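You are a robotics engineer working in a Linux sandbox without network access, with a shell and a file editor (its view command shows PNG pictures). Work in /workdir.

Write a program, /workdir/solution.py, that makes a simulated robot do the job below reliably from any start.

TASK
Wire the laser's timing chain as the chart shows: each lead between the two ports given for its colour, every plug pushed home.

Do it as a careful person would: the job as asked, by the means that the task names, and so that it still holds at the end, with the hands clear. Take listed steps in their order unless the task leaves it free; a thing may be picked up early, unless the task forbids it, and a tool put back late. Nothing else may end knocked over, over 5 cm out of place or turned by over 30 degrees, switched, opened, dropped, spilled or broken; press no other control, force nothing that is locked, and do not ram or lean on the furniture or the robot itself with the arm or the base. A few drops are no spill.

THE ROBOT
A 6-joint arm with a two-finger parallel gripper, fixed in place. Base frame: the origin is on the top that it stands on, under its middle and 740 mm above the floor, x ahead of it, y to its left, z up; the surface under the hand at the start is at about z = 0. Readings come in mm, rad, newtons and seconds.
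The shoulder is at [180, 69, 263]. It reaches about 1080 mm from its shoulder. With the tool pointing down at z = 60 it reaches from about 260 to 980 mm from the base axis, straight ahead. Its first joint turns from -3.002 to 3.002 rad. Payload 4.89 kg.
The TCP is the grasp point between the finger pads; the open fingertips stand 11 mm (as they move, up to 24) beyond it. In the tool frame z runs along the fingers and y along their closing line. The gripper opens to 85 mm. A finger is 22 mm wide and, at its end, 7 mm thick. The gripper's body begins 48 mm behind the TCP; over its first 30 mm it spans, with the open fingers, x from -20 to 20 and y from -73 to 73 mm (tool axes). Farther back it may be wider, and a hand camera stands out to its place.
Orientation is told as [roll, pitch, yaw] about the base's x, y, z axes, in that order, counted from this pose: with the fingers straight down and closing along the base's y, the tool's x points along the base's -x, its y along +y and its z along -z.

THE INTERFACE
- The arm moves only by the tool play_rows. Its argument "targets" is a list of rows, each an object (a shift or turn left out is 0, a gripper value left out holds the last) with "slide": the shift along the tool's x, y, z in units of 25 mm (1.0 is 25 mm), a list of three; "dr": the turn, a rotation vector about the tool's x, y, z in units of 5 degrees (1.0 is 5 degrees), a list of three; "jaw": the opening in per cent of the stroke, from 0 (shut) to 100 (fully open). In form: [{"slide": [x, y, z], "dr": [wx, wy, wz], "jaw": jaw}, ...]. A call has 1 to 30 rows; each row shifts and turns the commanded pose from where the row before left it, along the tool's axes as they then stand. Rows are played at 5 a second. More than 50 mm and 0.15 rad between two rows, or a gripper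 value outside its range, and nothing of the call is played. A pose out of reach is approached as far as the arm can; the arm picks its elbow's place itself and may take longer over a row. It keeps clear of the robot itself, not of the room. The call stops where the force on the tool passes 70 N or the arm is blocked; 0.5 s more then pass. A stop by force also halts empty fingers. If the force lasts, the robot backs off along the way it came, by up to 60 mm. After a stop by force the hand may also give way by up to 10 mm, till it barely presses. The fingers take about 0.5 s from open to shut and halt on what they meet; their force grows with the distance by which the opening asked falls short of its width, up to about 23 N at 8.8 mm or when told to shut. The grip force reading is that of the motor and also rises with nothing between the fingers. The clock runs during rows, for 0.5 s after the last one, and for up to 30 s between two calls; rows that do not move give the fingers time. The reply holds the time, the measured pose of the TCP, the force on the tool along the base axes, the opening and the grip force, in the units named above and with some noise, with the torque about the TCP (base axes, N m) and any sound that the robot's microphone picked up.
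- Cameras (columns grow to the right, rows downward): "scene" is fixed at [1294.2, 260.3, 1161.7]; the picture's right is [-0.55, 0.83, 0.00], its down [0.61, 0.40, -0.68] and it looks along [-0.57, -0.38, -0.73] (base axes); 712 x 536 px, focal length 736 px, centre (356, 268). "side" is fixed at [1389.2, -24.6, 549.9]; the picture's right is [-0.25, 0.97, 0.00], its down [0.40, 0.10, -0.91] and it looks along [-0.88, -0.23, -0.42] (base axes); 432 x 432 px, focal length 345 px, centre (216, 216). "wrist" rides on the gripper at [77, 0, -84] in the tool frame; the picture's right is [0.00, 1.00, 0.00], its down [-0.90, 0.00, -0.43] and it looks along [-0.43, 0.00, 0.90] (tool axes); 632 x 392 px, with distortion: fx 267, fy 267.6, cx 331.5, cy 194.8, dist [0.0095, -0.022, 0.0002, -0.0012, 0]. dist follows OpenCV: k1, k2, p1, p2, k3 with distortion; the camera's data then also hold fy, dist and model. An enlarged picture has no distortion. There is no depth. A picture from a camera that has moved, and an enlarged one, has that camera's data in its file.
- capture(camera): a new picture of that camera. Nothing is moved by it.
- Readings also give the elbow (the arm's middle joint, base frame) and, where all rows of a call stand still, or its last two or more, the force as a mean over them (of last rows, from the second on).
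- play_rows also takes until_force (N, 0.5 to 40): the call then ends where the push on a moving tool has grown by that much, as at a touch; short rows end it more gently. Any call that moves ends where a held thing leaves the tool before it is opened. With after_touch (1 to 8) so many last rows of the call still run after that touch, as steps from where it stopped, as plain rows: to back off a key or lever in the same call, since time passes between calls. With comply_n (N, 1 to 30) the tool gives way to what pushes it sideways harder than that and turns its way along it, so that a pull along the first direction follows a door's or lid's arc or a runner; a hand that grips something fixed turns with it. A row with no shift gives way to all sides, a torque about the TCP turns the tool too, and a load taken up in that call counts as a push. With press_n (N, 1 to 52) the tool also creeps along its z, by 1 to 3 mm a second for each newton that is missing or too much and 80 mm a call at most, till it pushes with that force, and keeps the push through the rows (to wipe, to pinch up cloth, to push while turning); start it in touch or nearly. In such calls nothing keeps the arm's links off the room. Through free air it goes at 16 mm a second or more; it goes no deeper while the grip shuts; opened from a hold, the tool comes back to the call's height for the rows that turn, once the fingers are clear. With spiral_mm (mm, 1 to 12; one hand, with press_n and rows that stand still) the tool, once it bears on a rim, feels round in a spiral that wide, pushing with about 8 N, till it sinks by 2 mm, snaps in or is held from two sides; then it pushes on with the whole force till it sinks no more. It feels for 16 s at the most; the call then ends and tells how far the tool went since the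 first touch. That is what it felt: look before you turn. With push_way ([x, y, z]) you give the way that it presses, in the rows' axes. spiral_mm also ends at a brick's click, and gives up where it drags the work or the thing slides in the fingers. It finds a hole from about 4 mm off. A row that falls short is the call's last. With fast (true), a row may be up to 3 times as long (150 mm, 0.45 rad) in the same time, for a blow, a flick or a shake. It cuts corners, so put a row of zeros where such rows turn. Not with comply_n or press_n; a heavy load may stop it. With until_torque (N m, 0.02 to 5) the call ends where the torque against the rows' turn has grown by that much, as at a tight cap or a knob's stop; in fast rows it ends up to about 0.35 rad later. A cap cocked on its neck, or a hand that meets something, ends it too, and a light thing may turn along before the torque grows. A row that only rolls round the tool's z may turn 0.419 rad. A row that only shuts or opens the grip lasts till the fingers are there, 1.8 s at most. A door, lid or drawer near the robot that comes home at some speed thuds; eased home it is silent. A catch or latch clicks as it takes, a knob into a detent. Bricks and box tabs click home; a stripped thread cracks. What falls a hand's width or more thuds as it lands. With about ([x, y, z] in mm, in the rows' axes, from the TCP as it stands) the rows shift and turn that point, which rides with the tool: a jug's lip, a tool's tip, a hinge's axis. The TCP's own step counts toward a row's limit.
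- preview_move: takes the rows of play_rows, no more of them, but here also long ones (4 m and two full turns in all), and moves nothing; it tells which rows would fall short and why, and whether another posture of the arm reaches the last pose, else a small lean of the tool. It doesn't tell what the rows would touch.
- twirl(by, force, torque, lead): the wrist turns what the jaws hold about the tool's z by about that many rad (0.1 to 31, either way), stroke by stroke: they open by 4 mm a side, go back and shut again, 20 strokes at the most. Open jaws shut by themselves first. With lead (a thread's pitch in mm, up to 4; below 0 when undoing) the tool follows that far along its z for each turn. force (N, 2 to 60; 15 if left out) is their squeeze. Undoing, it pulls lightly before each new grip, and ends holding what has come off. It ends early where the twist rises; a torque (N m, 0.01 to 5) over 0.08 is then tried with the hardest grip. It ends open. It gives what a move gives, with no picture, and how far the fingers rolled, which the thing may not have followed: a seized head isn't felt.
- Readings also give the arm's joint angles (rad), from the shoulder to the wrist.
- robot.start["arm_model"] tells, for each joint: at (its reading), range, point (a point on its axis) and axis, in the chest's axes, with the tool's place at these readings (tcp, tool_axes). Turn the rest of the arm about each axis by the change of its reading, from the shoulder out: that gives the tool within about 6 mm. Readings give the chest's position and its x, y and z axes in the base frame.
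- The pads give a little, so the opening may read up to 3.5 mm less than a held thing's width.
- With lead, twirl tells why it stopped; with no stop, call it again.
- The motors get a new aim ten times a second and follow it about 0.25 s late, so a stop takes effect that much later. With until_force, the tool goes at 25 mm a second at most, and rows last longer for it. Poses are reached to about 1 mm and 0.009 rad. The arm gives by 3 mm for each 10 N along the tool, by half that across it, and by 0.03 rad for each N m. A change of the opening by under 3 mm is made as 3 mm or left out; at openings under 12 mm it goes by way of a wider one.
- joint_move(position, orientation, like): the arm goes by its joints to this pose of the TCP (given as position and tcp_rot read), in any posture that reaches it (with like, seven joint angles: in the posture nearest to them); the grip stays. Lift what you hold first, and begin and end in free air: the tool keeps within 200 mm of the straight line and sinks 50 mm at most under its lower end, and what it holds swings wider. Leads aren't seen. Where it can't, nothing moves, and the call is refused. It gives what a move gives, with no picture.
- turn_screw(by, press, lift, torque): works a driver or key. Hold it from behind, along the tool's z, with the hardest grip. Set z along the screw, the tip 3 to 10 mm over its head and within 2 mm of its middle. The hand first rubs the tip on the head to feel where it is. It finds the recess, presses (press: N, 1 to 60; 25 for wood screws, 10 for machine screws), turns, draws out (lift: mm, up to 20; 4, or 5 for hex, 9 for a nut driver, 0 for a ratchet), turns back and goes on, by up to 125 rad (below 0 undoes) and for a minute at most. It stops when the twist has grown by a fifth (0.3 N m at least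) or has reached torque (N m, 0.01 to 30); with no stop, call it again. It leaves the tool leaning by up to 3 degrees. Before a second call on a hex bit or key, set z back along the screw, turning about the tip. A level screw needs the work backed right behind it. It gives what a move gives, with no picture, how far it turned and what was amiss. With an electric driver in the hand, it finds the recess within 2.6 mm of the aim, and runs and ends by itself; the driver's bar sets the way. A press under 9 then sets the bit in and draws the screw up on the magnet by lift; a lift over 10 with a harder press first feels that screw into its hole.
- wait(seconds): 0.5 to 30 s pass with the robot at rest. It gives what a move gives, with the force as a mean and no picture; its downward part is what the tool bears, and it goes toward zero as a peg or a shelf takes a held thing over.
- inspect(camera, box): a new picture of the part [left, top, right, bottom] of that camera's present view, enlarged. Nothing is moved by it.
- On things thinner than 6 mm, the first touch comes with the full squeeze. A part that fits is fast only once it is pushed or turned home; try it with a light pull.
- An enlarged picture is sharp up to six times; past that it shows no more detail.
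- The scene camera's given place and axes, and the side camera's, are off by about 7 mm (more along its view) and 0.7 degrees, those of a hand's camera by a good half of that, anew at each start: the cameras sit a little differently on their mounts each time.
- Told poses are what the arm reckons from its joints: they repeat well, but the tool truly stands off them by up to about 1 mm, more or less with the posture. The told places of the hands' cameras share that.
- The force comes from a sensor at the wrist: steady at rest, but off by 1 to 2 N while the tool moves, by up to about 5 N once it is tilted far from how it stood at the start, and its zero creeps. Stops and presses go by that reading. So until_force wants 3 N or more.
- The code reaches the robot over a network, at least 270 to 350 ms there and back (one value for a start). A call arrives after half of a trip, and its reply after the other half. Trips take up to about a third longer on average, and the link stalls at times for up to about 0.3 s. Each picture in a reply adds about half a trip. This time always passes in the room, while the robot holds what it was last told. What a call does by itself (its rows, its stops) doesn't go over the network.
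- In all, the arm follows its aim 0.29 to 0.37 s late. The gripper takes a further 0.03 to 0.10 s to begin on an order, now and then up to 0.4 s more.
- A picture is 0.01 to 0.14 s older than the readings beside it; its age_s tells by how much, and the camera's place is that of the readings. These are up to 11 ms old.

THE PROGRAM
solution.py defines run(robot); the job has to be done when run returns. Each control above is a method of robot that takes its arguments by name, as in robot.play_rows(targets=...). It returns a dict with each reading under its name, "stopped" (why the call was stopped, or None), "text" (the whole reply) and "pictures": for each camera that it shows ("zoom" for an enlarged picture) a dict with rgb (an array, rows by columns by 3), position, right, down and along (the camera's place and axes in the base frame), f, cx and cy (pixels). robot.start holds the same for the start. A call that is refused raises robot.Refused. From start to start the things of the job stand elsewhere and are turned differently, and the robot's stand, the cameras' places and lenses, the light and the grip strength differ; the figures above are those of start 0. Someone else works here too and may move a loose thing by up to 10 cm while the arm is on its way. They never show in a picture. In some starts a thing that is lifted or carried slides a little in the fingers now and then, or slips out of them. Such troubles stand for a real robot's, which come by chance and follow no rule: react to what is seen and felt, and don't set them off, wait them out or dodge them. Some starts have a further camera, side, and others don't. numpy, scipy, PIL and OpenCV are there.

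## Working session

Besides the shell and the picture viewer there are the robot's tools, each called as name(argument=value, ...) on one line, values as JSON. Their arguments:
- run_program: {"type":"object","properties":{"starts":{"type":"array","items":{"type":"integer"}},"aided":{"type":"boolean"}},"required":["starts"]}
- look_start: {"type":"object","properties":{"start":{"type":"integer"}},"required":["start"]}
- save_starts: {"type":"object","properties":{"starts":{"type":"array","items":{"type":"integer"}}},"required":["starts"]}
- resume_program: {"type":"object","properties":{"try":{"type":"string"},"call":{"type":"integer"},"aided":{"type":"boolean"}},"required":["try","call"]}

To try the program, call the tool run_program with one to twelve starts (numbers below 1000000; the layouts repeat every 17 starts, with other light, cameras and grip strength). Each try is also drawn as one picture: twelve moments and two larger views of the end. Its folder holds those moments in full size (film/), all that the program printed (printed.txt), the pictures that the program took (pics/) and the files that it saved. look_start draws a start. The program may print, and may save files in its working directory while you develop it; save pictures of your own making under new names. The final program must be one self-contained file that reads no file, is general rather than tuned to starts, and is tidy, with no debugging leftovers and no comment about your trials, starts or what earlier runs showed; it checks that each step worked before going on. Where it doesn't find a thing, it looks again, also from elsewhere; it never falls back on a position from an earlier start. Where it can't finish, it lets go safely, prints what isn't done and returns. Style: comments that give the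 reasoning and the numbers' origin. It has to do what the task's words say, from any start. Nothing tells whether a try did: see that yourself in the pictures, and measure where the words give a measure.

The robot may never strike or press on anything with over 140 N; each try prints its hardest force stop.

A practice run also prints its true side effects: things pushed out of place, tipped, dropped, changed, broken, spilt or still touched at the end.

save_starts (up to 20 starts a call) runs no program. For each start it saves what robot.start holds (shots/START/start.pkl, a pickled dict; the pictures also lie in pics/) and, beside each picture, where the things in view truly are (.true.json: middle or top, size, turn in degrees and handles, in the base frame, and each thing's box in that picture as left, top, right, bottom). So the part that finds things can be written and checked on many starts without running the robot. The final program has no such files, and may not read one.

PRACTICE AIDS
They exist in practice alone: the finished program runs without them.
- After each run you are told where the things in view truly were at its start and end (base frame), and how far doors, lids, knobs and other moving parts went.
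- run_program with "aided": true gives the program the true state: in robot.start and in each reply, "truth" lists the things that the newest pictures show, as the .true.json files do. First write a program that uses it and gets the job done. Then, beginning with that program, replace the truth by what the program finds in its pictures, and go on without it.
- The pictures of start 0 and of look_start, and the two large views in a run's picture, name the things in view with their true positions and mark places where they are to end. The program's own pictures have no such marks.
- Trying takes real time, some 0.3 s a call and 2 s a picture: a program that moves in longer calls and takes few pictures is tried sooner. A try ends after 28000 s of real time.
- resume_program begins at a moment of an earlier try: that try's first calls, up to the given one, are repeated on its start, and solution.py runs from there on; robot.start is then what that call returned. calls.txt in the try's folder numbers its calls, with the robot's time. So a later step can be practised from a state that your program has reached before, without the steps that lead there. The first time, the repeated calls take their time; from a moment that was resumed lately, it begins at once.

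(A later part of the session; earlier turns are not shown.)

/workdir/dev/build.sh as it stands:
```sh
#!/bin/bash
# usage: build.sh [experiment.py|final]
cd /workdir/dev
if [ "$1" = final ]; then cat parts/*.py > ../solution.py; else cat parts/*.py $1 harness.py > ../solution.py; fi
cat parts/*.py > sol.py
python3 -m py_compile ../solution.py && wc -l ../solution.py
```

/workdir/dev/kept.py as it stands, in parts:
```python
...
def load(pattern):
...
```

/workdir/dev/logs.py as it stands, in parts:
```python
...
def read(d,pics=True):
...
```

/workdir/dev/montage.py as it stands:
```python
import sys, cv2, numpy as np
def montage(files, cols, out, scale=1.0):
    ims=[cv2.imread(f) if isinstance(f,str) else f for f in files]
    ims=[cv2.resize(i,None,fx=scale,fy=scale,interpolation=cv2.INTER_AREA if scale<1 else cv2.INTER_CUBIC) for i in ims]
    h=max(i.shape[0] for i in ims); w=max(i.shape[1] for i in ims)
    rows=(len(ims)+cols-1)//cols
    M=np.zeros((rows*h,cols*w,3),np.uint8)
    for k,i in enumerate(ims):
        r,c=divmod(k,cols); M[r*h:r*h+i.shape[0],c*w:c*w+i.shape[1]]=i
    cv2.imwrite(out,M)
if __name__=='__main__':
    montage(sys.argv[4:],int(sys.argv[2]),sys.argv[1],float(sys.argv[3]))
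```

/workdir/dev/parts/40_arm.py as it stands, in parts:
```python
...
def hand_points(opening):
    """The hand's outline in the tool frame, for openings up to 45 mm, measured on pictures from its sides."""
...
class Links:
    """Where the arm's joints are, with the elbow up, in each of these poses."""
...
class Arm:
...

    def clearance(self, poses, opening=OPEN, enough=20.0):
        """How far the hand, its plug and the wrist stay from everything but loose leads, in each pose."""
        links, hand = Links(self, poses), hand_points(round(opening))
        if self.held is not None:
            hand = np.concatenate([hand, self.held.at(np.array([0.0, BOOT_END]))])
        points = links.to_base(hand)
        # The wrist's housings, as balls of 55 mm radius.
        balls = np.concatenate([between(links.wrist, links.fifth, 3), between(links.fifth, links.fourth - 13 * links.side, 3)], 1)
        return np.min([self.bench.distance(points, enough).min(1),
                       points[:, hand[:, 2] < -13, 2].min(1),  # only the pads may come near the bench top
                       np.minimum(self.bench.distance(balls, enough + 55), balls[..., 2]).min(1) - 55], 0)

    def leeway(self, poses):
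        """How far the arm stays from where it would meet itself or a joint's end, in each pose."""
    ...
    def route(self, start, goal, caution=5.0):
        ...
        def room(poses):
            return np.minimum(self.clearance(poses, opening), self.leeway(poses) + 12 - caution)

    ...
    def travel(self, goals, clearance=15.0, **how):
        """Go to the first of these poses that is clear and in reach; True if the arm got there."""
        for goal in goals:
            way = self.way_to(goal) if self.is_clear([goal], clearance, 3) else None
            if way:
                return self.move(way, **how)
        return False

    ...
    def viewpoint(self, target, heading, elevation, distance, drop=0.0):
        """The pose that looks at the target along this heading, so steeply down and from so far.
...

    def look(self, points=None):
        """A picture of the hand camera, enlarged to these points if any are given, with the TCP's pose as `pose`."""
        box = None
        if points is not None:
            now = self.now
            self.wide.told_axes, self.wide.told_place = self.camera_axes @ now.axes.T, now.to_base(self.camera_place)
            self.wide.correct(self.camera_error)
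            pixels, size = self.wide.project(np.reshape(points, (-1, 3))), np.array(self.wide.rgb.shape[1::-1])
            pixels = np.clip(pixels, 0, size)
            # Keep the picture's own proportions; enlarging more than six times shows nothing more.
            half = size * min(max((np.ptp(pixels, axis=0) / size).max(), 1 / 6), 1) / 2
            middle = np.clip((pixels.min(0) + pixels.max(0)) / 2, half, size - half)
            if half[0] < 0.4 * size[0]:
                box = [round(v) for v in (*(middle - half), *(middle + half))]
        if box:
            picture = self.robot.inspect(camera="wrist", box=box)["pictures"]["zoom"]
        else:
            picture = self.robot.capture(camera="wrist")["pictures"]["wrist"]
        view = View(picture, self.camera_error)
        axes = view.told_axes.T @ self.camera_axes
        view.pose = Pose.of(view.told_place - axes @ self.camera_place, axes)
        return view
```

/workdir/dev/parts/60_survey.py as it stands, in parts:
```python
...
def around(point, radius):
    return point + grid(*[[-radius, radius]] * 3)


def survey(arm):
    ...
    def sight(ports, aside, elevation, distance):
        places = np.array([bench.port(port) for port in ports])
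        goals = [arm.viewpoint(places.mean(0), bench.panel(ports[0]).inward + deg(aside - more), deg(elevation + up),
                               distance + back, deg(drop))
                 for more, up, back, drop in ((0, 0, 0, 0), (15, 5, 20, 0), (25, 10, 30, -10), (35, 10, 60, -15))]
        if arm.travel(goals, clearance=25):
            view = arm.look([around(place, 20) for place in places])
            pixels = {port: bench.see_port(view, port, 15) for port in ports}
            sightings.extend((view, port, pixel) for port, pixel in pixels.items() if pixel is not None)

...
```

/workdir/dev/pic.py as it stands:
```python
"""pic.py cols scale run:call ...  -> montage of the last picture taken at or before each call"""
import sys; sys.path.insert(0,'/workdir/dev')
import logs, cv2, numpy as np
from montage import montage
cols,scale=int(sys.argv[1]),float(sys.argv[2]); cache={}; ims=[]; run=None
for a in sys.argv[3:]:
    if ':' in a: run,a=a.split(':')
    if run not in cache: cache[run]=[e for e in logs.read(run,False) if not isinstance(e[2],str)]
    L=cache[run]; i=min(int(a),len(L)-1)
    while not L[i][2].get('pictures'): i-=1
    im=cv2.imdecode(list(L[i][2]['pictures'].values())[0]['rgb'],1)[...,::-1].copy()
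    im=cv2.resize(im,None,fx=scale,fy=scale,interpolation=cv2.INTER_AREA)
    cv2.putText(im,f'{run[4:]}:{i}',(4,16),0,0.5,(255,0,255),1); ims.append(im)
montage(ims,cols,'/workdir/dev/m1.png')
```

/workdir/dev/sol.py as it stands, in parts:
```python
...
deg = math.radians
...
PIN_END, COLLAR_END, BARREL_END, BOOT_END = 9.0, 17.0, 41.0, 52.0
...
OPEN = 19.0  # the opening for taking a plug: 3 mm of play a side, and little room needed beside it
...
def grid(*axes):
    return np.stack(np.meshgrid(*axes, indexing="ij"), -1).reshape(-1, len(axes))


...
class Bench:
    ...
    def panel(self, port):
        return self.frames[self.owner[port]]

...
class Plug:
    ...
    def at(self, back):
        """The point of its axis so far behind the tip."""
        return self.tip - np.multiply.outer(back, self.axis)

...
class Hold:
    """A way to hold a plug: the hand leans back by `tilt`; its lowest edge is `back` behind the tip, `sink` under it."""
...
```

run_program(starts=[0,2,4,5], aided=true)

```text
start 0: the program ran to its end; ended at 1514 s after 915 calls; force stops 0; side effects: none; picture: runs/022_start0/film.png
truly, at the start (base frame, mm): green lead middle [746.0, -208.0, 3.0]; green plug middle [610.0, -123.0, 6.0], turned 63.0 degrees; green plug middle [592.0, -162.0, 6.0], turned 65.0 degrees; white lead middle [364.0, -169.0, 3.0]; white plug middle [476.0, -55.0, 7.0], turned -65.0 degrees; white plug middle [502.0, -89.0, 7.0], turned -130.0 degrees; red lead middle [726.0, -263.0, 3.0]; red plug middle [571.0, -246.0, 6.0], turned -93.0 degrees; red plug middle [564.0, -275.0, 6.0], turned -90.0 degrees; orange lead middle [276.0, -120.0, 4.0]; orange plug middle [424.0, -187.0, 7.0], turned 25.0 degrees; orange plug middle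 [396.0, -225.0, 7.0], turned -118.0 degrees; yellow lead middle [782.0, -323.0, 3.0]; yellow plug middle [622.0, -331.0, 7.0], turned 93.0 degrees; yellow plug middle [630.0, -373.0, 7.0], turned 59.0 degrees; blue lead middle [194.0, -388.0, 3.0]
truly, at the end (base frame, mm): green lead middle [745.0, -205.0, 3.0]; green plug middle [609.0, -120.0, 7.0], turned 66.0 degrees; green plug middle [594.0, -157.0, 6.0], turned 69.0 degrees; white lead middle [364.0, -170.0, 3.0]; white plug middle [476.0, -55.0, 7.0], turned -73.0 degrees; white plug middle [506.0, -93.0, 7.0], turned 141.0 degrees; red lead middle [722.0, -257.0, 3.0]; red plug middle [570.0, -190.0, 7.0], turned -32.0 degrees; red plug middle [561.0, -293.0, 7.0], turned -92.0 degrees; orange lead middle [276.0, -121.0, 4.0]; orange plug middle [424.0, -187.0, 7.0], turned 9.0 degrees; orange plug middle [392.0, -232.0, 7.0], turned -120.0 degrees; yellow lead middle [782.0, -323.0, 3.0]; yellow plug middle [622.0, -331.0, 7.0], turned 88.0 degrees; yellow plug middle [629.0, -366.0, 7.0], turned -79.0 degrees; blue lead middle [194.0, -389.0, 3.0]
ched with the plug held so
blue lead to D: the port can't be reached with the plug held so
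orange lead to MONITOR: the port can't be reached with the plug held so
red lead to A: the port can't be reached with the plug held so
green lead to C: the port can't be reached with the plug held so
green lead to C: the port can't be reached with the plug held so
green lead to C: the port can't be reached with the plug held so
yellow lead to B: the port can't be reached with the plug held so
blue lead to D: the port can't be reached with the plug held so
orange lead to MONITOR: the port can't be reached with the plug held so
green lead to C: the port can't be reached with the plug held so
red lead to A: the port can't be reached with the plug held so
white lead to E: the port can't be reached with the plug held so
blue lead to D: the port can't be reached with the plug held so
orange lead to MONITOR: the port can't be reached with the plug held so
green lead to C: the port can't be reached with the plug held so
green lead to C: the port can't be reached with the plug held so
green lead to C: the port can't be reached with the plug held so
white lead to E: the port can't be reached with the plug held so
orange lead to MONITOR: the port can't be reached with the plug held so
white lead to E: the port can't be reached with the plug held so
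red lead to A: the port can't be reached with the plug held so
green lead to C: the port can't be reached with the plug held so
white lead to E: the port can't be reached with the plug held so
orange lead to MONITOR: the port can't be reached with the plug held so
white lead to E: the port can't be reached with the plug held so
white lead to E: the port can't be reached with the plug held so
white lead to E: the port can't be reached with the plug held so
green lead to C: the port can't be reached with the plug held so
white lead to E: the port can't be reached with the plug held so
green lead to C: the port can't be reached with the plug held so
white lead to E: the port can't be reached with the plug held so
green lead to C: the port can't be reached with the plug held so
white lead to E: the port can't be reached with the plug held so
green lead to C: the port can't be reached with the plug held so
white lead to E: the port can't be reached with the plug held so
white lead to E: the port can't be reached with the plug held so
Not done: no plug in A, LAMP, B, Q-SWITCH, C, GATE, D, TRIG, E, CH 2, MONITOR, CH 1.
real 575 s, cpu 80 s

start 2: the program ran to its end; ended at 1822 s after 1020 calls; force stops 0; side effects: none; picture: runs/022_start2/film.png
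truly, at the start (base frame, mm): green lead middle [699.0, 75.0, 3.0]; green plug middle [556.0, 2.0, 7.0], turned -45.0 degrees; green plug middle [581.0, -33.0, 7.0], turned 114.0 degrees; white lead middle [254.0, -31.0, 3.0]; white plug middle [414.0, -33.0, 7.0], turned 90.0 degrees; white plug middle [407.0, -76.0, 7.0], turned -108.0 degrees; red lead middle [648.0, -178.0, 3.0]; red plug middle [490.0, -152.0, 7.0], turned -82.0 degrees; red plug middle [489.0, -195.0, 7.0], turned 78.0 degrees; orange lead middle [167.0, -181.0, 3.0]; orange plug middle [320.0, -132.0, 7.0], turned 109.0 degrees; orange plug middle [327.0, -175.0, 7.0], turned -89.0 degrees; yellow lead middle [726.0, -287.0, 3.0]; yellow plug middle [576.0, -256.0, 7.0], turned -103.0 degrees; yellow plug middle [563.0, -297.0, 7.0], turned 69.0 degrees; blue lead middle [192.0, -314.0, 3.0]
truly, at the end (base frame, mm): green lead middle [700.0, 74.0, 3.0]; green plug middle [556.0, 2.0, 7.0], turned 99.0 degrees; green plug middle [588.0, -43.0, 7.0], turned 127.0 degrees; white lead middle [254.0, -30.0, 3.0]; white plug middle [414.0, -34.0, 7.0], turned -120.0 degrees; white plug middle [410.0, -64.0, 7.0], turned -96.0 degrees; red lead middle [649.0, -180.0, 3.0]; red plug middle [490.0, -152.0, 7.0], turned -81.0 degrees; red plug middle [489.0, -208.0, 7.0], turned 91.0 degrees; orange lead middle [168.0, -179.0, 3.0]; orange plug middle [320.0, -132.0, 7.0], turned -102.0 degrees; orange plug middle [327.0, -166.0, 7.0], turned 123.0 degrees; yellow lead middle [725.0, -286.0, 3.0]; yellow plug middle [575.0, -258.0, 7.0], turned 48.0 degrees; yellow plug middle [560.0, -308.0, 7.0], turned 45.0 degrees; blue lead middle [191.0, -313.0, 3.0]
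lue lead to TRIG: the port can't be reached with the plug held so
red lead to A: the port can't be reached with the plug held so
orange lead to MONITOR: the port can't be reached with the plug held so
yellow lead to B: the port can't be reached with the plug held so
green lead to C: the port can't be reached with the plug held so
blue lead to TRIG: the port can't be reached with the plug held so
red lead to A: the port can't be reached with the plug held so
orange lead to MONITOR: the port can't be reached with the plug held so
green lead to C: the port can't be reached with the plug held so
blue lead to TRIG: the port can't be reached with the plug held so
orange lead to MONITOR: the port can't be reached with the plug held so
green lead to C: the port can't be reached with the plug held so
blue lead to TRIG: the port can't be reached with the plug held so
red lead to A: the port can't be reached with the plug held so
red lead to A: the port can't be reached with the plug held so
yellow lead to Q-SWITCH: the port can't be reached with the plug held so
orange lead to MONITOR: the port can't be reached with the plug held so
green lead to C: the port can't be reached with the plug held so
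blue lead to TRIG: the port can't be reached with the plug held so
white lead to E: the port can't be reached with the plug held so
white lead to E: the port can't be reached with the plug held so
white lead to E: the port can't be reached with the plug held so
white lead to E: the port can't be reached with the plug held so
white lead to E: the port can't be reached with the plug held so
white lead to E: the port can't be reached with the plug held so
white lead to E: the port can't be reached with the plug held so
white lead to E: the port can't be reached with the plug held so
white lead to E: the port can't be reached with the plug held so
white lead to E: the port can't be reached with the plug held so
yellow lead to Q-SWITCH: the port can't be reached with the plug held so
orange lead to MONITOR: the port can't be reached with the plug held so
green lead to C: the port can't be reached with the plug held so
white lead to E: the port can't be reached with the plug held so
green lead to C: the port can't be reached with the plug held so
white lead to E: the port can't be reached with the plug held so
green lead to C: the port can't be reached with the plug held so
Not done: no plug in A, LAMP, B, Q-SWITCH, C, GATE, D, TRIG, E, CH 2, MONITOR, CH 1.
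real 884 s, cpu 364 s

start 4: the program ran to its end; ended at 39 s after 24 calls; force stops 0; side effects: none; picture: runs/022_start4/film.png
truly, at the start (base frame, mm): green lead middle [505.0, -556.0, 3.0]; green plug middle [432.0, -413.0, 7.0], turned -135.0 degrees; green plug middle [397.0, -438.0, 7.0], turned 24.0 degrees; white lead middle [198.0, -111.0, 3.0]; white plug middle [288.0, -243.0, 7.0], turned 36.0 degrees; white plug middle [250.0, -262.0, 7.0], turned -162.0 degrees; red lead middle [297.0, -598.0, 3.0]; red plug middle [241.0, -444.0, 6.0], turned 26.0 degrees; red plug middle [205.0, -471.0, 6.0], turned 26.0 degrees; orange lead middle [111.0, -240.0, 3.0]; orange plug middle [232.0, -345.0, 7.0], turned 50.0 degrees; orange plug middle [199.0, -374.0, 7.0], turned -148.0 degrees; yellow lead middle [325.0, -775.0, 3.0]; yellow plug middle [309.0, -615.0, 7.0], turned 7.0 degrees; yellow plug middle [266.0, -626.0, 7.0], turned -133.0 degrees; blue lead middle [-44.0, -316.0, 3.0]
truly, at the end (base frame, mm): green lead middle [505.0, -556.0, 3.0]; green plug middle [432.0, -413.0, 7.0], turned -135.0 degrees; green plug middle [397.0, -438.0, 7.0], turned 24.0 degrees; white lead middle [198.0, -111.0, 3.0]; white plug middle [288.0, -243.0, 7.0], turned 36.0 degrees; white plug middle [250.0, -262.0, 7.0], turned -162.0 degrees; red lead middle [297.0, -598.0, 3.0]; red plug middle [241.0, -444.0, 6.0], turned 26.0 degrees; red plug middle [205.0, -471.0, 6.0], turned 26.0 degrees; orange lead middle [111.0, -240.0, 3.0]; orange plug middle [232.0, -345.0, 7.0], turned 50.0 degrees; orange plug middle [199.0, -374.0, 7.0], turned -148.0 degrees; yellow lead middle [325.0, -775.0, 3.0]; yellow plug middle [309.0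, -615.0, 7.0], turned 7.0 degrees; yellow plug middle [266.0, -626.0, 7.0], turned -133.0 degrees; blue lead middle [-44.0, -316.0, 3.0]
Not done: the ports ['CH 1', 'CH 2', 'TRIG'] were not seen well.
real 16 s, cpu 3 s

start 5: the program ran to its end; ended at 1618 s after 990 calls; force stops 0; side effects: none; picture: runs/022_start5/film.png
truly, at the start (base frame, mm): green lead middle [700.0, 5.0, 3.0]; green plug middle [553.0, -59.0, 7.0], turned -49.0 degrees; green plug middle [575.0, -96.0, 7.0], turned 111.0 degrees; white lead middle [300.0, -70.0, 3.0]; white plug middle [461.0, -39.0, 6.0], turned 93.0 degrees; white plug middle [456.0, -83.0, 6.0], turned 93.0 degrees; red lead middle [723.0, -288.0, 4.0]; red plug middle [592.0, -187.0, 7.0], turned -116.0 degrees; red plug middle [584.0, -222.0, 7.0], turned 105.0 degrees; orange lead middle [336.0, -149.0, 3.0]; orange plug middle [486.0, -205.0, 6.0], turned -114.0 degrees; orange plug middle [466.0, -242.0, 6.0], turned -118.0 degrees; yellow lead middle [656.0, -285.0, 3.0]; yellow plug middle [492.0, -301.0, 7.0], turned -72.0 degrees; yellow plug middle [511.0, -344.0, 7.0], turned 97.0 degrees; blue lead middle [248.0, -324.0, 3.0]
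truly, at the end (base frame, mm): green lead middle [700.0, 3.0, 3.0]; green plug middle [553.0, -59.0, 7.0], turned 95.0 degrees; green plug middle [580.0, -105.0, 7.0], turned 120.0 degrees; white lead middle [307.0, -67.0, 3.0]; white plug middle [466.0, -31.0, 7.0], turned 92.0 degrees; white plug middle [463.0, -70.0, 6.0], turned 99.0 degrees; red lead middle [722.0, -286.0, 4.0]; red plug middle [592.0, -187.0, 7.0], turned -25.0 degrees; red plug middle [578.0, -225.0, 7.0], turned 69.0 degrees; orange lead middle [341.0, -153.0, 3.0]; orange plug middle [491.0, -212.0, 7.0], turned -118.0 degrees; orange plug middle [462.0, -261.0, 7.0], turned -119.0 degrees; yellow lead middle [652.0, -281.0, 3.0]; yellow plug middle [492.0, -301.0, 7.0], turned 89.0 degrees; yellow plug middle [505.0, -339.0, 7.0], turned -21.0 degrees; blue lead middle [249.0, -322.0, 3.0]
ort can't be reached with the plug held so
yellow lead to B: the port can't be reached with the plug held so
red lead to A: the port can't be reached with the plug held so
red lead to A: the port can't be reached with the plug held so
red lead to A: the port can't be reached with the plug held so
red lead to A: the port can't be reached with the plug held so
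orange lead to MONITOR: the port can't be reached with the plug held so
green lead to C: the port can't be reached with the plug held so
blue lead to D: the port can't be reached with the plug held so
yellow lead to B: the port can't be reached with the plug held so
white lead to E: the port can't be reached with the plug held so
white lead to E: the port can't be reached with the plug held so
white lead to E: the port can't be reached with the plug held so
white lead to E: the port can't be reached with the plug held so
white lead to E: the port can't be reached with the plug held so
white lead to E: the port can't be reached with the plug held so
green lead to C: the port can't be reached with the plug held so
orange lead to MONITOR: the port can't be reached with the plug held so
green lead to C: the port can't be reached with the plug held so
yellow lead to B: the port can't be reached with the plug held so
orange lead to MONITOR: the port can't be reached with the plug held so
white lead to E: the port can't be reached with the plug held so
white lead to E: the port can't be reached with the plug held so
green lead to C: the port can't be reached with the plug held so
yellow lead to B: the port can't be reached with the plug held so
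white lead to E: the port can't be reached with the plug held so
green lead to C: the port can't be reached with the plug held so
white lead to E: the port can't be reached with the plug held so
yellow lead to B: the port can't be reached with the plug held so
red lead to A: the port can't be reached with the plug held so
green lead to C: the port can't be reached with the plug held so
white lead to E: the port can't be reached with the plug held so
yellow lead to B: the port can't be reached with the plug held so
red lead to A: the port can't be reached with the plug held so
red lead to A: the port can't be reached with the plug held so
red lead to A: the port can't be reached with the plug held so
white lead to E: the port can't be reached with the plug held so
Not done: no plug in A, LAMP, B, Q-SWITCH, C, GATE, D, TRIG, E, CH 2, MONITOR, CH 1.
real 634 s, cpu 110 s
```

```bash
cd /workdir/dev; python3 - <<'EOF'
p='parts/40_arm.py'; s=open(p).read()
s=s.replace('''    def clearance(self, poses, opening=OPEN, enough=20.0):
        """How far the hand, its plug and the wrist stay from everything but loose leads, in each pose."""
        links, hand = Links(self, poses), hand_points(round(opening))
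        if self.held is not None:
            hand = np.concatenate([hand, self.held.at(np.array([0.0, BOOT_END]))])
''','''    def clearance(self, poses, opening=OPEN, enough=20.0, load=None):
        """How far the hand, the wrist and a plug `load` stay from everything but loose leads, in each pose."""
        links, hand = Links(self, poses), hand_points(round(opening))
        if load is not None:
            hand = np.concatenate([hand, load.at(np.array([0.0, BOOT_END]))])
''')
s=s.replace("np.minimum(self.clearance(poses, opening), self.leeway(poses) + 12 - caution)","np.minimum(self.clearance(poses, opening, load=self.held), self.leeway(poses) + 12 - caution)")
open(p,'w').write(s)
EOF
python3 logs.py 022_start4 0 | cut -c1-200; python3 pic.py 3 0.8 022_start4:2 4 6 8 20 22 24
```

```text
0 start 0 {} t 0.0 [414.2, -494.3, 397.0] [0.0, 0.0, -0.002] F [0.0, 0.0, 0.0] w 85.1  {}
1 play_rows 18 {} t 5.2 [191.1, -440.0, 202.9] [0.0, -0.459, -2.38] F [-1.1, -0.2, 0.0] w 85.1  {}
2 inspect {'camera': 'wrist', 'box': [139, 78, 523, 316]}
3 play_rows 6 {} t 8.2 [8.7, -271.8, 186.6] [0.006, -0.396, -2.794] F [-0.4, 0.3, -0.8] w 85.1  {}
4 inspect {'camera': 'wrist', 'box': [213, 104, 450, 251]}
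5 play_rows 4 {} t 10.6 [104.3, -376.7, 184.4] [-0.005, -0.337, -2.36] F [-1.0, 0.8, -0.1] w 85.1  {}
6 inspect {'camera': 'wrist', 'box': [202, 107, 464, 270]}
7 play_rows 11 {} t 14.6 [425.5, -698.4, 184.2] [-0.004, -0.342, -2.356] F [-0.8, 0.7, -0.3] w 85.1  {}
8 inspect {'camera': 'wrist', 'box': [201, 106, 464, 269]}
9 play_rows 4 {} t 17.0 [409.6, -743.5, 131.8] [0.003, -0.513, -2.801] F [-1.5, 1.2, -1.0] w 85.1  {}
10 inspect {'camera': 'wrist', 'box': [262, 143, 414, 237]}
11 play_rows 8 {} t 20.2 [355.0, -697.3, 132.3] [-0.002, -0.52, -1.739] F [-0.4, -0.2, -0.7] w 85.1  {}
12 inspect {'camera': 'wrist', 'box': [244, 139, 401, 237]}
13 play_rows 6 {} t 23.2 [189.2, -508.0, 153.0] [0.005, -0.461, -1.75] F [-0.2, -0.4, -0.4] w 85.1  {}
14 inspect {'camera': 'wrist', 'box': [190, 110, 424, 255]}
15 play_rows 6 {} t 26.1 [203.3, -567.9, 178.8] [-0.005, -0.078, -2.356] F [0.1, 0.3, -0.5] w 85.1  {}
16 inspect {'camera': 'wrist', 'box': [196, 111, 468, 280]}
17 play_rows 7 {} t 29.2 [265.5, -592.8, 134.4] [0.002, -0.6, -3.053] F [-1.4, 0.3, -0.7] w 85.1  {}
18 inspect {'camera': 'wrist', 'box': [239, 97, 487, 250]}
19 play_rows 6 {} t 32.2 [114.6, -462.2, 128.5] [0.006, -0.463, -2.356] F [-1.1, 0.1, -0.4] w 85.1  {}
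20 inspect {'camera': 'wrist', 'box': [152, 82, 500, 298]}
21 play_rows 7 {} t 35.4 [20.1, -337.9, 145.4] [0.0, -0.644, 3.053] F [-0.7, -0.3, -0.8] w 85.1  {}
22 inspect {'camera': 'wrist', 'box': [258, 131, 422, 233]}
23 play_rows 5 {} t 38.4 [87.7, -426.8, 155.1] [-0.007, -0.338, -2.707] F [-0.7, 0.5, -0.8] w 85.1  {}
24 inspect {'camera': 'wrist', 'box': [260, 144, 412, 238]}
```

View /workdir/dev/m1.png

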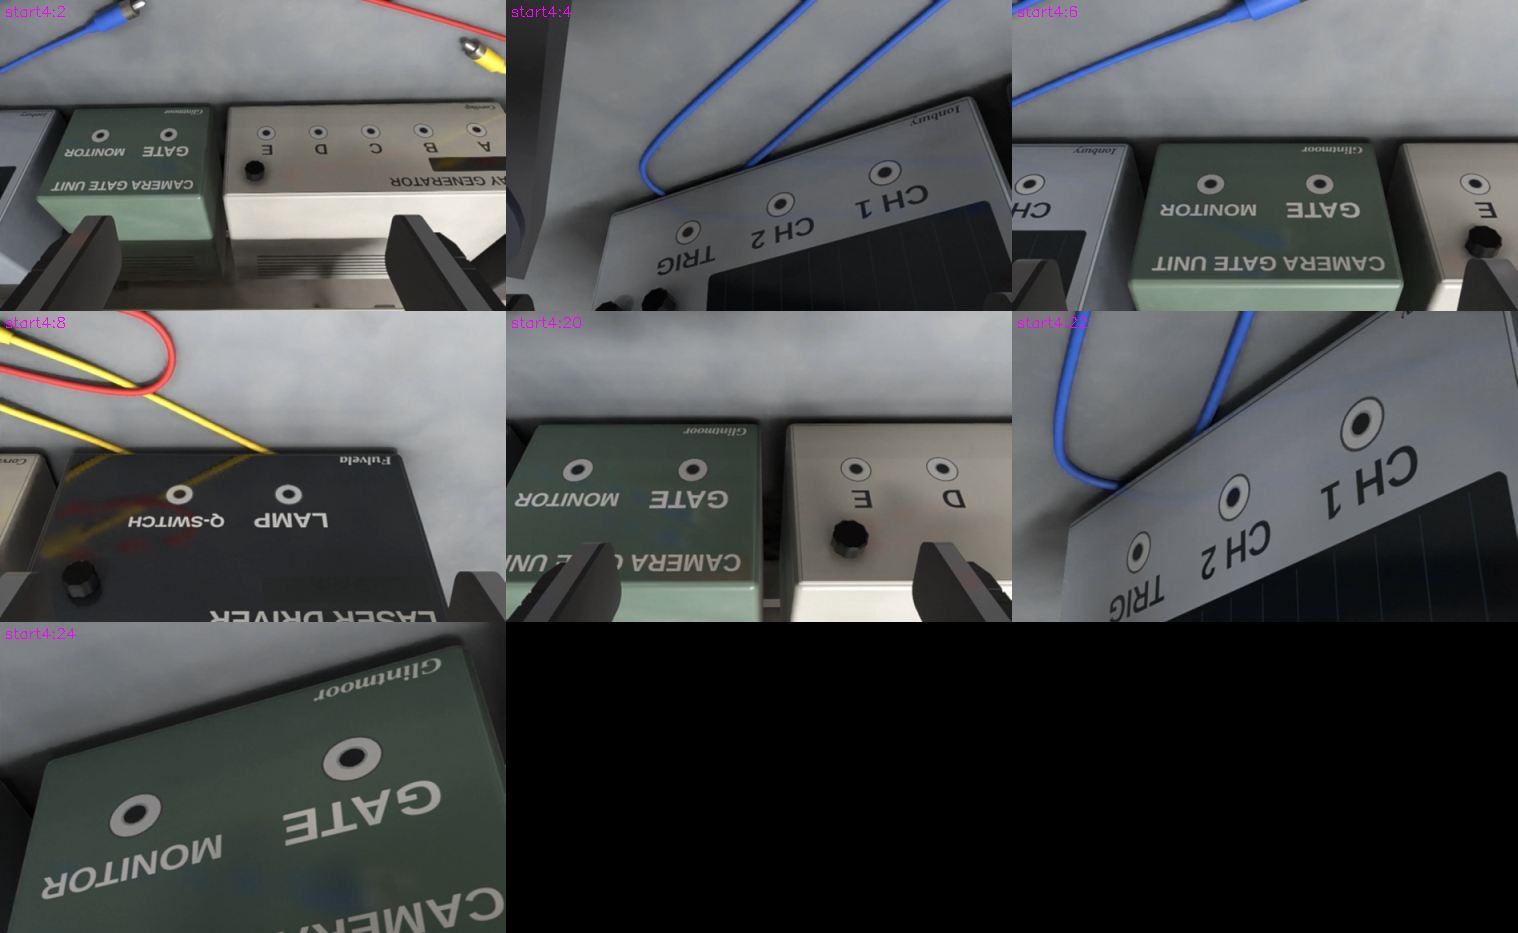

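```bash
cd /workdir/dev; python3 - <<'EOF'
p='parts/60_survey.py'; s=open(p).read()
old=s[s.index("        goals = [arm.viewpoint(places.mean(0)"):s.index("            view = arm.look([around(place, 20)")]
s=s.replace(old,'''        if arm.travel(arm.viewpoints(places.mean(0), bench.panel(ports[0]).inward + deg(aside), deg(elevation), distance), 25):
''')
open(p,'w').write(s)
p='parts/40_arm.py'; s=open(p).read()
s=s.replace('''    def look(self, points=None):''','''    def viewpoints(self, target, heading, elevation, distance, drop=0.0):
        """That viewpoint, and then others less and less like it, for where it is out of reach."""
        changes = grid([0, -15, 15, -30, -45, -60], [0, 7, -7, -14], [0, 30, 70], [0, -10, 10])
        for aside, steeper, farther, lower in changes[np.argsort(np.abs(changes) @ [1 / 15, 1 / 7, 1 / 30, 1 / 10])]:
            yield self.viewpoint(target, heading + deg(aside), elevation + deg(steeper), distance + farther, drop + deg(lower))

    def look(self, points=None):''')
open(p,'w').write(s)
EOF
./build.sh empty.py; rm -rf ../runs/022_start[025]/pics
```

```text
1803 ../solution.py
```

run_program(starts=[2,4,5], aided=true)

```text
start 2: the program ran to its end; ended at 1115 s after 685 calls; force stops 0; side effects: none; picture: runs/023_start2/film.png
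truly, at the start (base frame, mm): green lead middle [699.0, 75.0, 3.0]; green plug middle [556.0, 2.0, 7.0], turned -45.0 degrees; green plug middle [581.0, -33.0, 7.0], turned 114.0 degrees; white lead middle [254.0, -31.0, 3.0]; white plug middle [414.0, -33.0, 7.0], turned 90.0 degrees; white plug middle [407.0, -76.0, 7.0], turned -108.0 degrees; red lead middle [648.0, -178.0, 3.0]; red plug middle [490.0, -152.0, 7.0], turned -82.0 degrees; red plug middle [489.0, -195.0, 7.0], turned 78.0 degrees; orange lead middle [167.0, -181.0, 3.0]; orange plug middle [320.0, -132.0, 7.0], turned 109.0 degrees; orange plug middle [327.0, -175.0, 7.0], turned -89.0 degrees; yellow lead middle [726.0, -287.0, 3.0]; yellow plug middle [576.0, -256.0, 7.0], turned -103.0 degrees; yellow plug middle [563.0, -297.0, 7.0], turned 69.0 degrees; blue lead middle [192.0, -314.0, 3.0]
truly, at the end (base frame, mm): green lead middle [411.0, -187.0, 16.0]; green plug middle [320.0, -338.0, 40.0], turned -174.0 degrees; green plug middle [495.0, -338.0, 40.0], turned 171.0 degrees; white lead middle [256.0, -224.0, 20.0]; white plug middle [105.0, -339.0, 41.0], turned -49.0 degrees; white plug middle [405.0, -338.0, 40.0], turned 177.0 degrees; red lead middle [667.0, -198.0, 16.0]; red plug middle [765.0, -338.0, 40.0], turned 19.0 degrees; red plug middle [585.0, -338.0, 40.0], turned 166.0 degrees; orange lead middle [199.0, -190.0, 15.0]; orange plug middle [160.0, -339.0, 40.0], turned -149.0 degrees; orange plug middle [260.0, -338.0, 40.0], turned 2.0 degrees; yellow lead middle [637.0, -203.0, 16.0]; yellow plug middle [705.0, -338.0, 40.0], turned 177.0 degrees; yellow plug middle [540.0, -338.0, 40.0], turned 4.0 degrees; blue lead middle [250.0, -258.0, 17.0]
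blue lead to TRIG: the plug doesn't go into the port
white lead to CH 2: the port can't be reached with the plug held so
All twelve plugs are home.
real 683 s, cpu 57 s

start 4: the program ran to its end; ended at 800 s after 433 calls; force stops 0; side effects: none; picture: runs/023_start4/film.png
truly, at the start (base frame, mm): green lead middle [505.0, -556.0, 3.0]; green plug middle [432.0, -413.0, 7.0], turned -135.0 degrees; green plug middle [397.0, -438.0, 7.0], turned 24.0 degrees; white lead middle [198.0, -111.0, 3.0]; white plug middle [288.0, -243.0, 7.0], turned 36.0 degrees; white plug middle [250.0, -262.0, 7.0], turned -162.0 degrees; red lead middle [297.0, -598.0, 3.0]; red plug middle [241.0, -444.0, 6.0], turned 26.0 degrees; red plug middle [205.0, -471.0, 6.0], turned 26.0 degrees; orange lead middle [111.0, -240.0, 3.0]; orange plug middle [232.0, -345.0, 7.0], turned 50.0 degrees; orange plug middle [199.0, -374.0, 7.0], turned -148.0 degrees; yellow lead middle [325.0, -775.0, 3.0]; yellow plug middle [309.0, -615.0, 7.0], turned 7.0 degrees; yellow plug middle [266.0, -626.0, 7.0], turned -133.0 degrees; blue lead middle [-44.0, -316.0, 3.0]
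truly, at the end (base frame, mm): green lead middle [219.0, -435.0, 20.0]; green plug middle [58.0, -465.0, 40.0], turned 135.0 degrees; green plug middle [182.0, -589.0, 40.0], turned -39.0 degrees; white lead middle [32.0, -335.0, 18.0]; white plug middle [-94.0, -313.0, 40.0], turned -44.0 degrees; white plug middle [118.0, -525.0, 40.0], turned 134.0 degrees; red lead middle [406.0, -619.0, 16.0]; red plug middle [373.0, -780.0, 40.0], turned 77.0 degrees; red plug middle [246.0, -652.0, 39.0], turned 121.0 degrees; orange lead middle [83.0, -279.0, 15.0]; orange plug middle [-55.0, -352.0, 39.0], turned -40.0 degrees; orange plug middle [15.0, -423.0, 40.0], turned -42.0 degrees; yellow lead middle [325.0, -775.0, 3.0]; yellow plug middle [308.0, -615.0, 7.0], turned -6.0 degrees; yellow plug middle [266.0, -626.0, 7.0], turned -46.0 degrees; blue lead middle [28.0, -359.0, 17.0]
yellow lead to Q-SWITCH: the fingers came down on something
yellow lead to B: neither the plug nor its cable can be reached
yellow lead to B: neither the plug nor its cable can be reached
yellow lead to B: neither the plug nor its cable can be reached
yellow lead to B: neither the plug nor its cable can be reached
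Not done: no plug in B, Q-SWITCH.
real 482 s, cpu 56 s

start 5: the program ran to its end; ended at 776 s after 412 calls; force stops 0; side effects: none; picture: runs/023_start5/film.png
truly, at the start (base frame, mm): green lead middle [700.0, 5.0, 3.0]; green plug middle [553.0, -59.0, 7.0], turned -49.0 degrees; green plug middle [575.0, -96.0, 7.0], turned 111.0 degrees; white lead middle [300.0, -70.0, 3.0]; white plug middle [461.0, -39.0, 6.0], turned 93.0 degrees; white plug middle [456.0, -83.0, 6.0], turned 93.0 degrees; red lead middle [723.0, -288.0, 4.0]; red plug middle [592.0, -187.0, 7.0], turned -116.0 degrees; red plug middle [584.0, -222.0, 7.0], turned 105.0 degrees; orange lead middle [336.0, -149.0, 3.0]; orange plug middle [486.0, -205.0, 6.0], turned -114.0 degrees; orange plug middle [466.0, -242.0, 6.0], turned -118.0 degrees; yellow lead middle [656.0, -285.0, 3.0]; yellow plug middle [492.0, -301.0, 7.0], turned -72.0 degrees; yellow plug middle [511.0, -344.0, 7.0], turned 97.0 degrees; blue lead middle [248.0, -324.0, 3.0]
truly, at the end (base frame, mm): green lead middle [462.0, -237.0, 15.0]; green plug middle [370.0, -388.0, 40.0], turned 174.0 degrees; green plug middle [545.0, -388.0, 40.0], turned 159.0 degrees; white lead middle [303.0, -270.0, 24.0]; white plug middle [155.0, -388.0, 40.0], turned 6.0 degrees; white plug middle [455.0, -388.0, 40.0], turned 2.0 degrees; red lead middle [776.0, -268.0, 17.0]; red plug middle [818.0, -345.0, 40.0], turned 17.0 degrees; red plug middle [635.0, -388.0, 40.0], turned 176.0 degrees; orange lead middle [272.0, -240.0, 15.0]; orange plug middle [210.0, -388.0, 40.0], turned 163.0 degrees; orange plug middle [310.0, -388.0, 40.0], turned 177.0 degrees; yellow lead middle [714.0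, -273.0, 14.0]; yellow plug middle [758.0, -345.0, 40.0], turned 51.0 degrees; yellow plug middle [590.0, -388.0, 40.0], turned 172.0 degrees; blue lead middle [297.0, -304.0, 26.0]
All twelve plugs are home.
real 478 s, cpu 31 s
```

```bash
cd /workdir/runs; cat > ../dev/n.sh <<'EOF'
#!/bin/bash
grep -v -e "  ports" -e "  push True" -e "  held" -e "  sits" -e "  measured" /workdir/runs/$1/notes.txt | cut -c1-190 | awk '{ if ($2=="hold") {printf " | %s %s %s %s %s", $3,$4,$5,$6,$7} else printf "\n%s", $0 }' | sed -e 's/Hold(tilt=//' -e 's/back=//' -e 's/sink=//'; echo
EOF
chmod +x ../dev/n.sh; ../dev/n.sh 023_start4; ../dev/n.sh 023_start2; grep -A28 "== blue TRIG" 023_start2/notes.txt | head -40 | cut -c1-220
```

```text
[37] costs {'TRIG': 12.0, 'CH 2': 6.0, 'MONITOR': 1.0, 'CH 1': 3.0} {'CH 2': {'TRIG'}, 'CH 1': {'TRIG', 'CH 2'}}
[37] == red A [-64. 115.] -108 0.99  | 20, 38, 5.5) 0 0
[65] == red LAMP [  5. 153.] -84 0.98  | 20, 38, 5.5) 0 0
[95] == yellow Q-SWITCH [114.  85.] -120 0.93  | 20, 38, 5.5) 14 0
[101] !! yellow lead to Q-SWITCH: the fingers came down on something
[105] == yellow B [88. 48.] -120 0.9 
[105] !! yellow lead to B: neither the plug nor its cable can be reached
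[109] == green C [ 48. 275.] -99 0.97  | 20, 38, 5.5) 0 0
[145] == green GATE [-48. 379.] -111 0.98  | 20, 38, 5.5) -7 0
[188] == blue D [-201.   92.] 114 0.98 
[189]   laying [-203.   91.   25.] to [-245.  157.   27.] 18 skew 0 r 6.5 set()
[199] == blue D [-218.  131.] 114 0.98  | 8, 39, 2.4) 14 17
[239] == blue TRIG [-199.  182.] -153 0.94 {'green'} | 16, 50, 5.5) 0 0
[277] == white E [-186.  297.] 72 0.9  | 12, 39, 2.4) 0 -17
[311] == white CH 2 [-76. 396.] 135 0.91  | 20, 38, 5.5) 0 0
[341] == orange MONITOR [-140.  185.] 75 0.97  | 20, 38, 5.5) 0 0
[369] == orange CH 1 [-139.  224.] 84 0.96  | 20, 38, 5.5) 0 0
[399] == yellow B [89. 49.] -123 0.89 
[399] !! yellow lead to B: neither the plug nor its cable can be reached
[403] == yellow B [88. 49.] -120 0.89 
[403] !! yellow lead to B: neither the plug nor its cable can be reached
[407] == yellow B [89. 48.] -120 0.89 
[407] !! yellow lead to B: neither the plug nor its cable can be reached
[433] !! Not done: no plug in B, Q-SWITCH.
[433] !! real 482 s, cpu 56 s

[38] costs {'TRIG': 13.1, 'CH 2': 8.5, 'MONITOR': 1.0, 'CH 1': 3.0} {'CH 2': {'TRIG'}}
[38] == yellow B [72. 56.] -105 0.95  | 12, 39, 2.4) 0 17
[65] == yellow Q-SWITCH [23. 93.] -78 0.97  | 20, 38, 5.5) 0 0
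[95] == blue TRIG [-161.   86.] 114 0.99  | 12, 53, 5.5) 0 0
[135]   push False 2.6/0 1.4/0 -0.1/-0 -2.9/0 -3.6/2 -4.3/4 -5.3/7 -6.6/11 -6.6/14 -7.1/16 -7.6/18 -8.2/22 -14.1/17 [-1. 17. -1.]
[154]   push False 8.2/0 6.8/0 5.2/0 2.9/0 1.2/0 -0.2/1 -1.9/2 -3.3/4 -4.1/6 -4.3/11 -4.7/16 -5.0/19 -5.9/23 -6.4/24 -6.5/28 [ 3. 28.  3.]
[169]   push False 4.0/0 2.5/-0 0.6/1 -0.6/2 -1.9/3 -2.1/7 -2.6/10 -3.1/14 -3.6/18 -3.9/23 -4.1/28 [ 0. 28.  3.]
[183]   push False -0.3/0 -1.8/0 -3.4/2 -4.2/4 -5.2/6 -6.0/10 -6.2/13 -6.9/17 -7.4/21 -7.6/25 [ 1. 25.  2.]
[198]   push False 1.8/0 0.5/0 -0.6/2 -1.7/4 -2.8/6 -3.0/9 -3.7/13 -3.9/17 -4.7/21 -4.9/24 -5.4/29 [-1. 29.  2.]
[212]   push False -0.3/0 -1.6/0 -2.9/1 -4.6/4 -5.5/6 -6.0/11 -6.1/14 -6.6/19 -6.9/23 -7.1/24 [ 1. 24.  4.]
[215] !! blue lead to TRIG: the plug doesn't go into the port
[242] == blue D [-261.   92.] 90 0.98  | 14, 38, 5.5) 0 0
[276] == blue TRIG [-362.   58.] -57 0.98  | 12, 53, 5.5) 0 0
[314]   push False 2.1/0 0.7/0 -0.8/0 -3.0/-0 -4.1/-1 -5.4/1 -7.0/3 -7.6/5 -8.5/8 -8.9/13 -9.1/17 -9.5/21 -9.8/24 [ 0. 24.  2.]
[331]   push False 4.8/0 3.3/0 1.9/0 -0.4/0 -1.7/0 -3.4/2 -4.3/4 -5.3/7 -5.8/11 -6.1/15 -6.1/18 -6.8/22 -7.5/26 [ 1. 26.  2.]
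[347]   push False 4.9/0 3.5/-1 1.4/-0 -0.0/-0 -0.9/3 -2.4/5 -3.0/7 -3.7/11 -4.1/15 -4.8/19 -4.9/23 -5.4/28 [ 1. 28.  1.]
[370] == orange MONITOR [-163.  189.] 81 0.95  | 8, 38, 5.5) 14 0
[402] == orange CH 1 [-132.  274.] 87 0.9 
[402]   laying [-175.  276.   27.] to [-187.  177.   29.] -28 skew 0 r 2.0 set()
[410] == orange CH 1 [-147.  154.] 57 0.95  | 12, 38, 5.5) 0 0
[444] == red A [ -3. 160.] -90 0.99 {'orange', 'yellow'} | 20, 38, 5.5) 0 0
[472] == red LAMP [-12. 202.] -84 0.99  | 20, 38, 5.5) 0 0
[500] == white E [-90. 279.] 81 0.9  | 14, 38, 5.5) 7 0
[541] == white CH 2 [-28. 314.] 96 0.87  | 8, 44, 5.5) 0 0
[556] !! white lead to CH 2: the port can't be reached with the plug held so
[562] == white CH 2 [-186.  110.] -54 0.84  | 8, 44, 5.5) 0 0
[599] == green C [ 88. 323.] -54 0.98  | 20, 38, 5.5) 0 0
[627] == green GATE [-30. 366.] -105 0.98  | 20, 38, 5.5) 7 0
[685] !! All twelve plugs are home.
[685] !! real 683 s, cpu 57 s
[95] == blue TRIG [-161.   86.] 114 0.99 
[99]   measured [ 333.7 -267.8    6. ] 1.1 2 [0.91 1.   1.   0.96 0.96 0.79 0.93]
[100]   hold Hold(tilt=12, back=53, sink=5.5) 0 0
[112]   held [ 3.   0.6 -2. ] -0.8 0.59 12.7 35.7
[121]   held [ 0.3  0.  -0. ] -0.4 0.59 12.7 36.1
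[121]   ports []
[135]   push False 2.6/0 1.4/0 -0.1/-0 -2.9/0 -3.6/2 -4.3/4 -5.3/7 -6.6/11 -6.6/14 -7.1/16 -7.6/18 -8.2/22 -14.1/17 [-1. 17. -1.]
[138]   held [-0.8  0.  -2.8] 5.2 0.55 12.7 35.6
[154]   push False 8.2/0 6.8/0 5.2/0 2.9/0 1.2/0 -0.2/1 -1.9/2 -3.3/4 -4.1/6 -4.3/11 -4.7/16 -5.0/19 -5.9/23 -6.4/24 -6.5/28 [ 3. 28.  3.]
[157]   held [ 0.2  0.  -1. ] 2.5 0.54 12.7 36.2
[169]   push False 4.0/0 2.5/-0 0.6/1 -0.6/2 -1.9/3 -2.1/7 -2.6/10 -3.1/14 -3.6/18 -3.9/23 -4.1/28 [ 0. 28.  3.]
[172]   held [ 5.1  0.  -2.4] -1.1 0.58 12.7 35.6
[183]   push False -0.3/0 -1.8/0 -3.4/2 -4.2/4 -5.2/6 -6.0/10 -6.2/13 -6.9/17 -7.4/21 -7.6/25 [ 1. 25.  2.]
[186]   held [ 0.9  0.  -0.6] 0.7 0.56 12.7 35.9
[198]   push False 1.8/0 0.5/0 -0.6/2 -1.7/4 -2.8/6 -3.0/9 -3.7/13 -3.9/17 -4.7/21 -4.9/24 -5.4/29 [-1. 29.  2.]
[201]   held [ 4.4  0.1 -2.3] -0.0 0.56 12.7 35.6
[212]   push False -0.3/0 -1.6/0 -2.9/1 -4.6/4 -5.5/6 -6.0/11 -6.1/14 -6.6/19 -6.9/23 -7.1/24 [ 1. 24.  4.]
[215]   held [ 1.1 -0.1 -0.6] 0.0 0.57 12.7 35.5
[215] !! blue lead to TRIG: the plug doesn't go into the port
[242] == blue D [-261.   92.] 90 0.98 
[244]   measured [ 234.6 -262.     4.6] 1.6 1 [1.   1.   1.   1.   0.92 1.   1.  ]
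[246]   hold Hold(tilt=14, back=38, sink=5.5) 0 0
[253]   held [-0.7  0.7 -0.2] 1.7 0.62 12.7 35.7
[253]   ports [[0.1, 0.0, -0.2]]
[266]   push True 3.3/0 1.7/-0 0.3/-0 -1.2/3 -1.8/4 -2.7/7 -4.0/9 -4.7/12 -5.2/16 -9.2/10 -9.6/13 -9.5/18 [-0. 18.  4.]
[270]   sits D [ 0.4 -0.1  0.3] [1.   1.   1.   1.   0.77 1.   1.  ]
[276] == blue TRIG [-362.   58.] -57 0.98 
[278]   measured [ 133.1 -298.2    4.4] 1.1 1 [1.   1.   1.   1.   0.77 0.86 1.  ]
[280]   hold Hold(tilt=12, back=53, sink=5.5) 0 0
[289]   held [ 3.6  0.8 -1.8] -1.5 0.6 12.7 35.8
[300]   held [-0.  -0.1 -0.3] 0.6 0.56 12.7 35.2
[300]   ports []
[314]   push False 2.1/0 0.7/0 -0.8/0 -3.0/-0 -4.1/-1 -5.4/1 -7.0/3 -7.6/5 -8.5/8 -8.9/13 -9.1/17 -9.5/21 -9.8/24 [ 0. 24.  2.]
[317]   held [ 0.6  0.  -2.8] 2.7 0.59 12.7 35.5
[331]   push False 4.8/0 3.3/0 1.9/0 -0.4/0 -1.7/0 -3.4/2 -4.3/4 -5.3/7 -5.8/11 -6.1/15 -6.1/18 -6.8/22 -7.5/26 [ 1. 26.  2.]
[334]   held [ 0.9  0.1 -1.3] 2.1 0.58 12.7 35.4
[347]   push False 4.9/0 3.5/-1 1.4/-0 -0.0/-0 -0.9/3 -2.4/5 -3.0/7 -3.7/11 -4.1/15 -4.8/19 -4.9/23 -5.4/28 [ 1. 28.  1.]
[350]   held [ 4.7 -0.1 -3. ] -0.1 0.57 12.7 35.9
[363]   push True -0.2/0 -1.6/0 -3.1/0 -4.3/3 -5.3/5 -5.7/8 -6.7/11 -7.2/15 -7.5/18 -8.3/23 -12.5/18 -12.5/19 [-1. 19.  1.]
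[368]   sits TRIG [-0.2 -1.6 -1.3] [1.   1.   1.   0.92 0.69 1.   1.  ]
```

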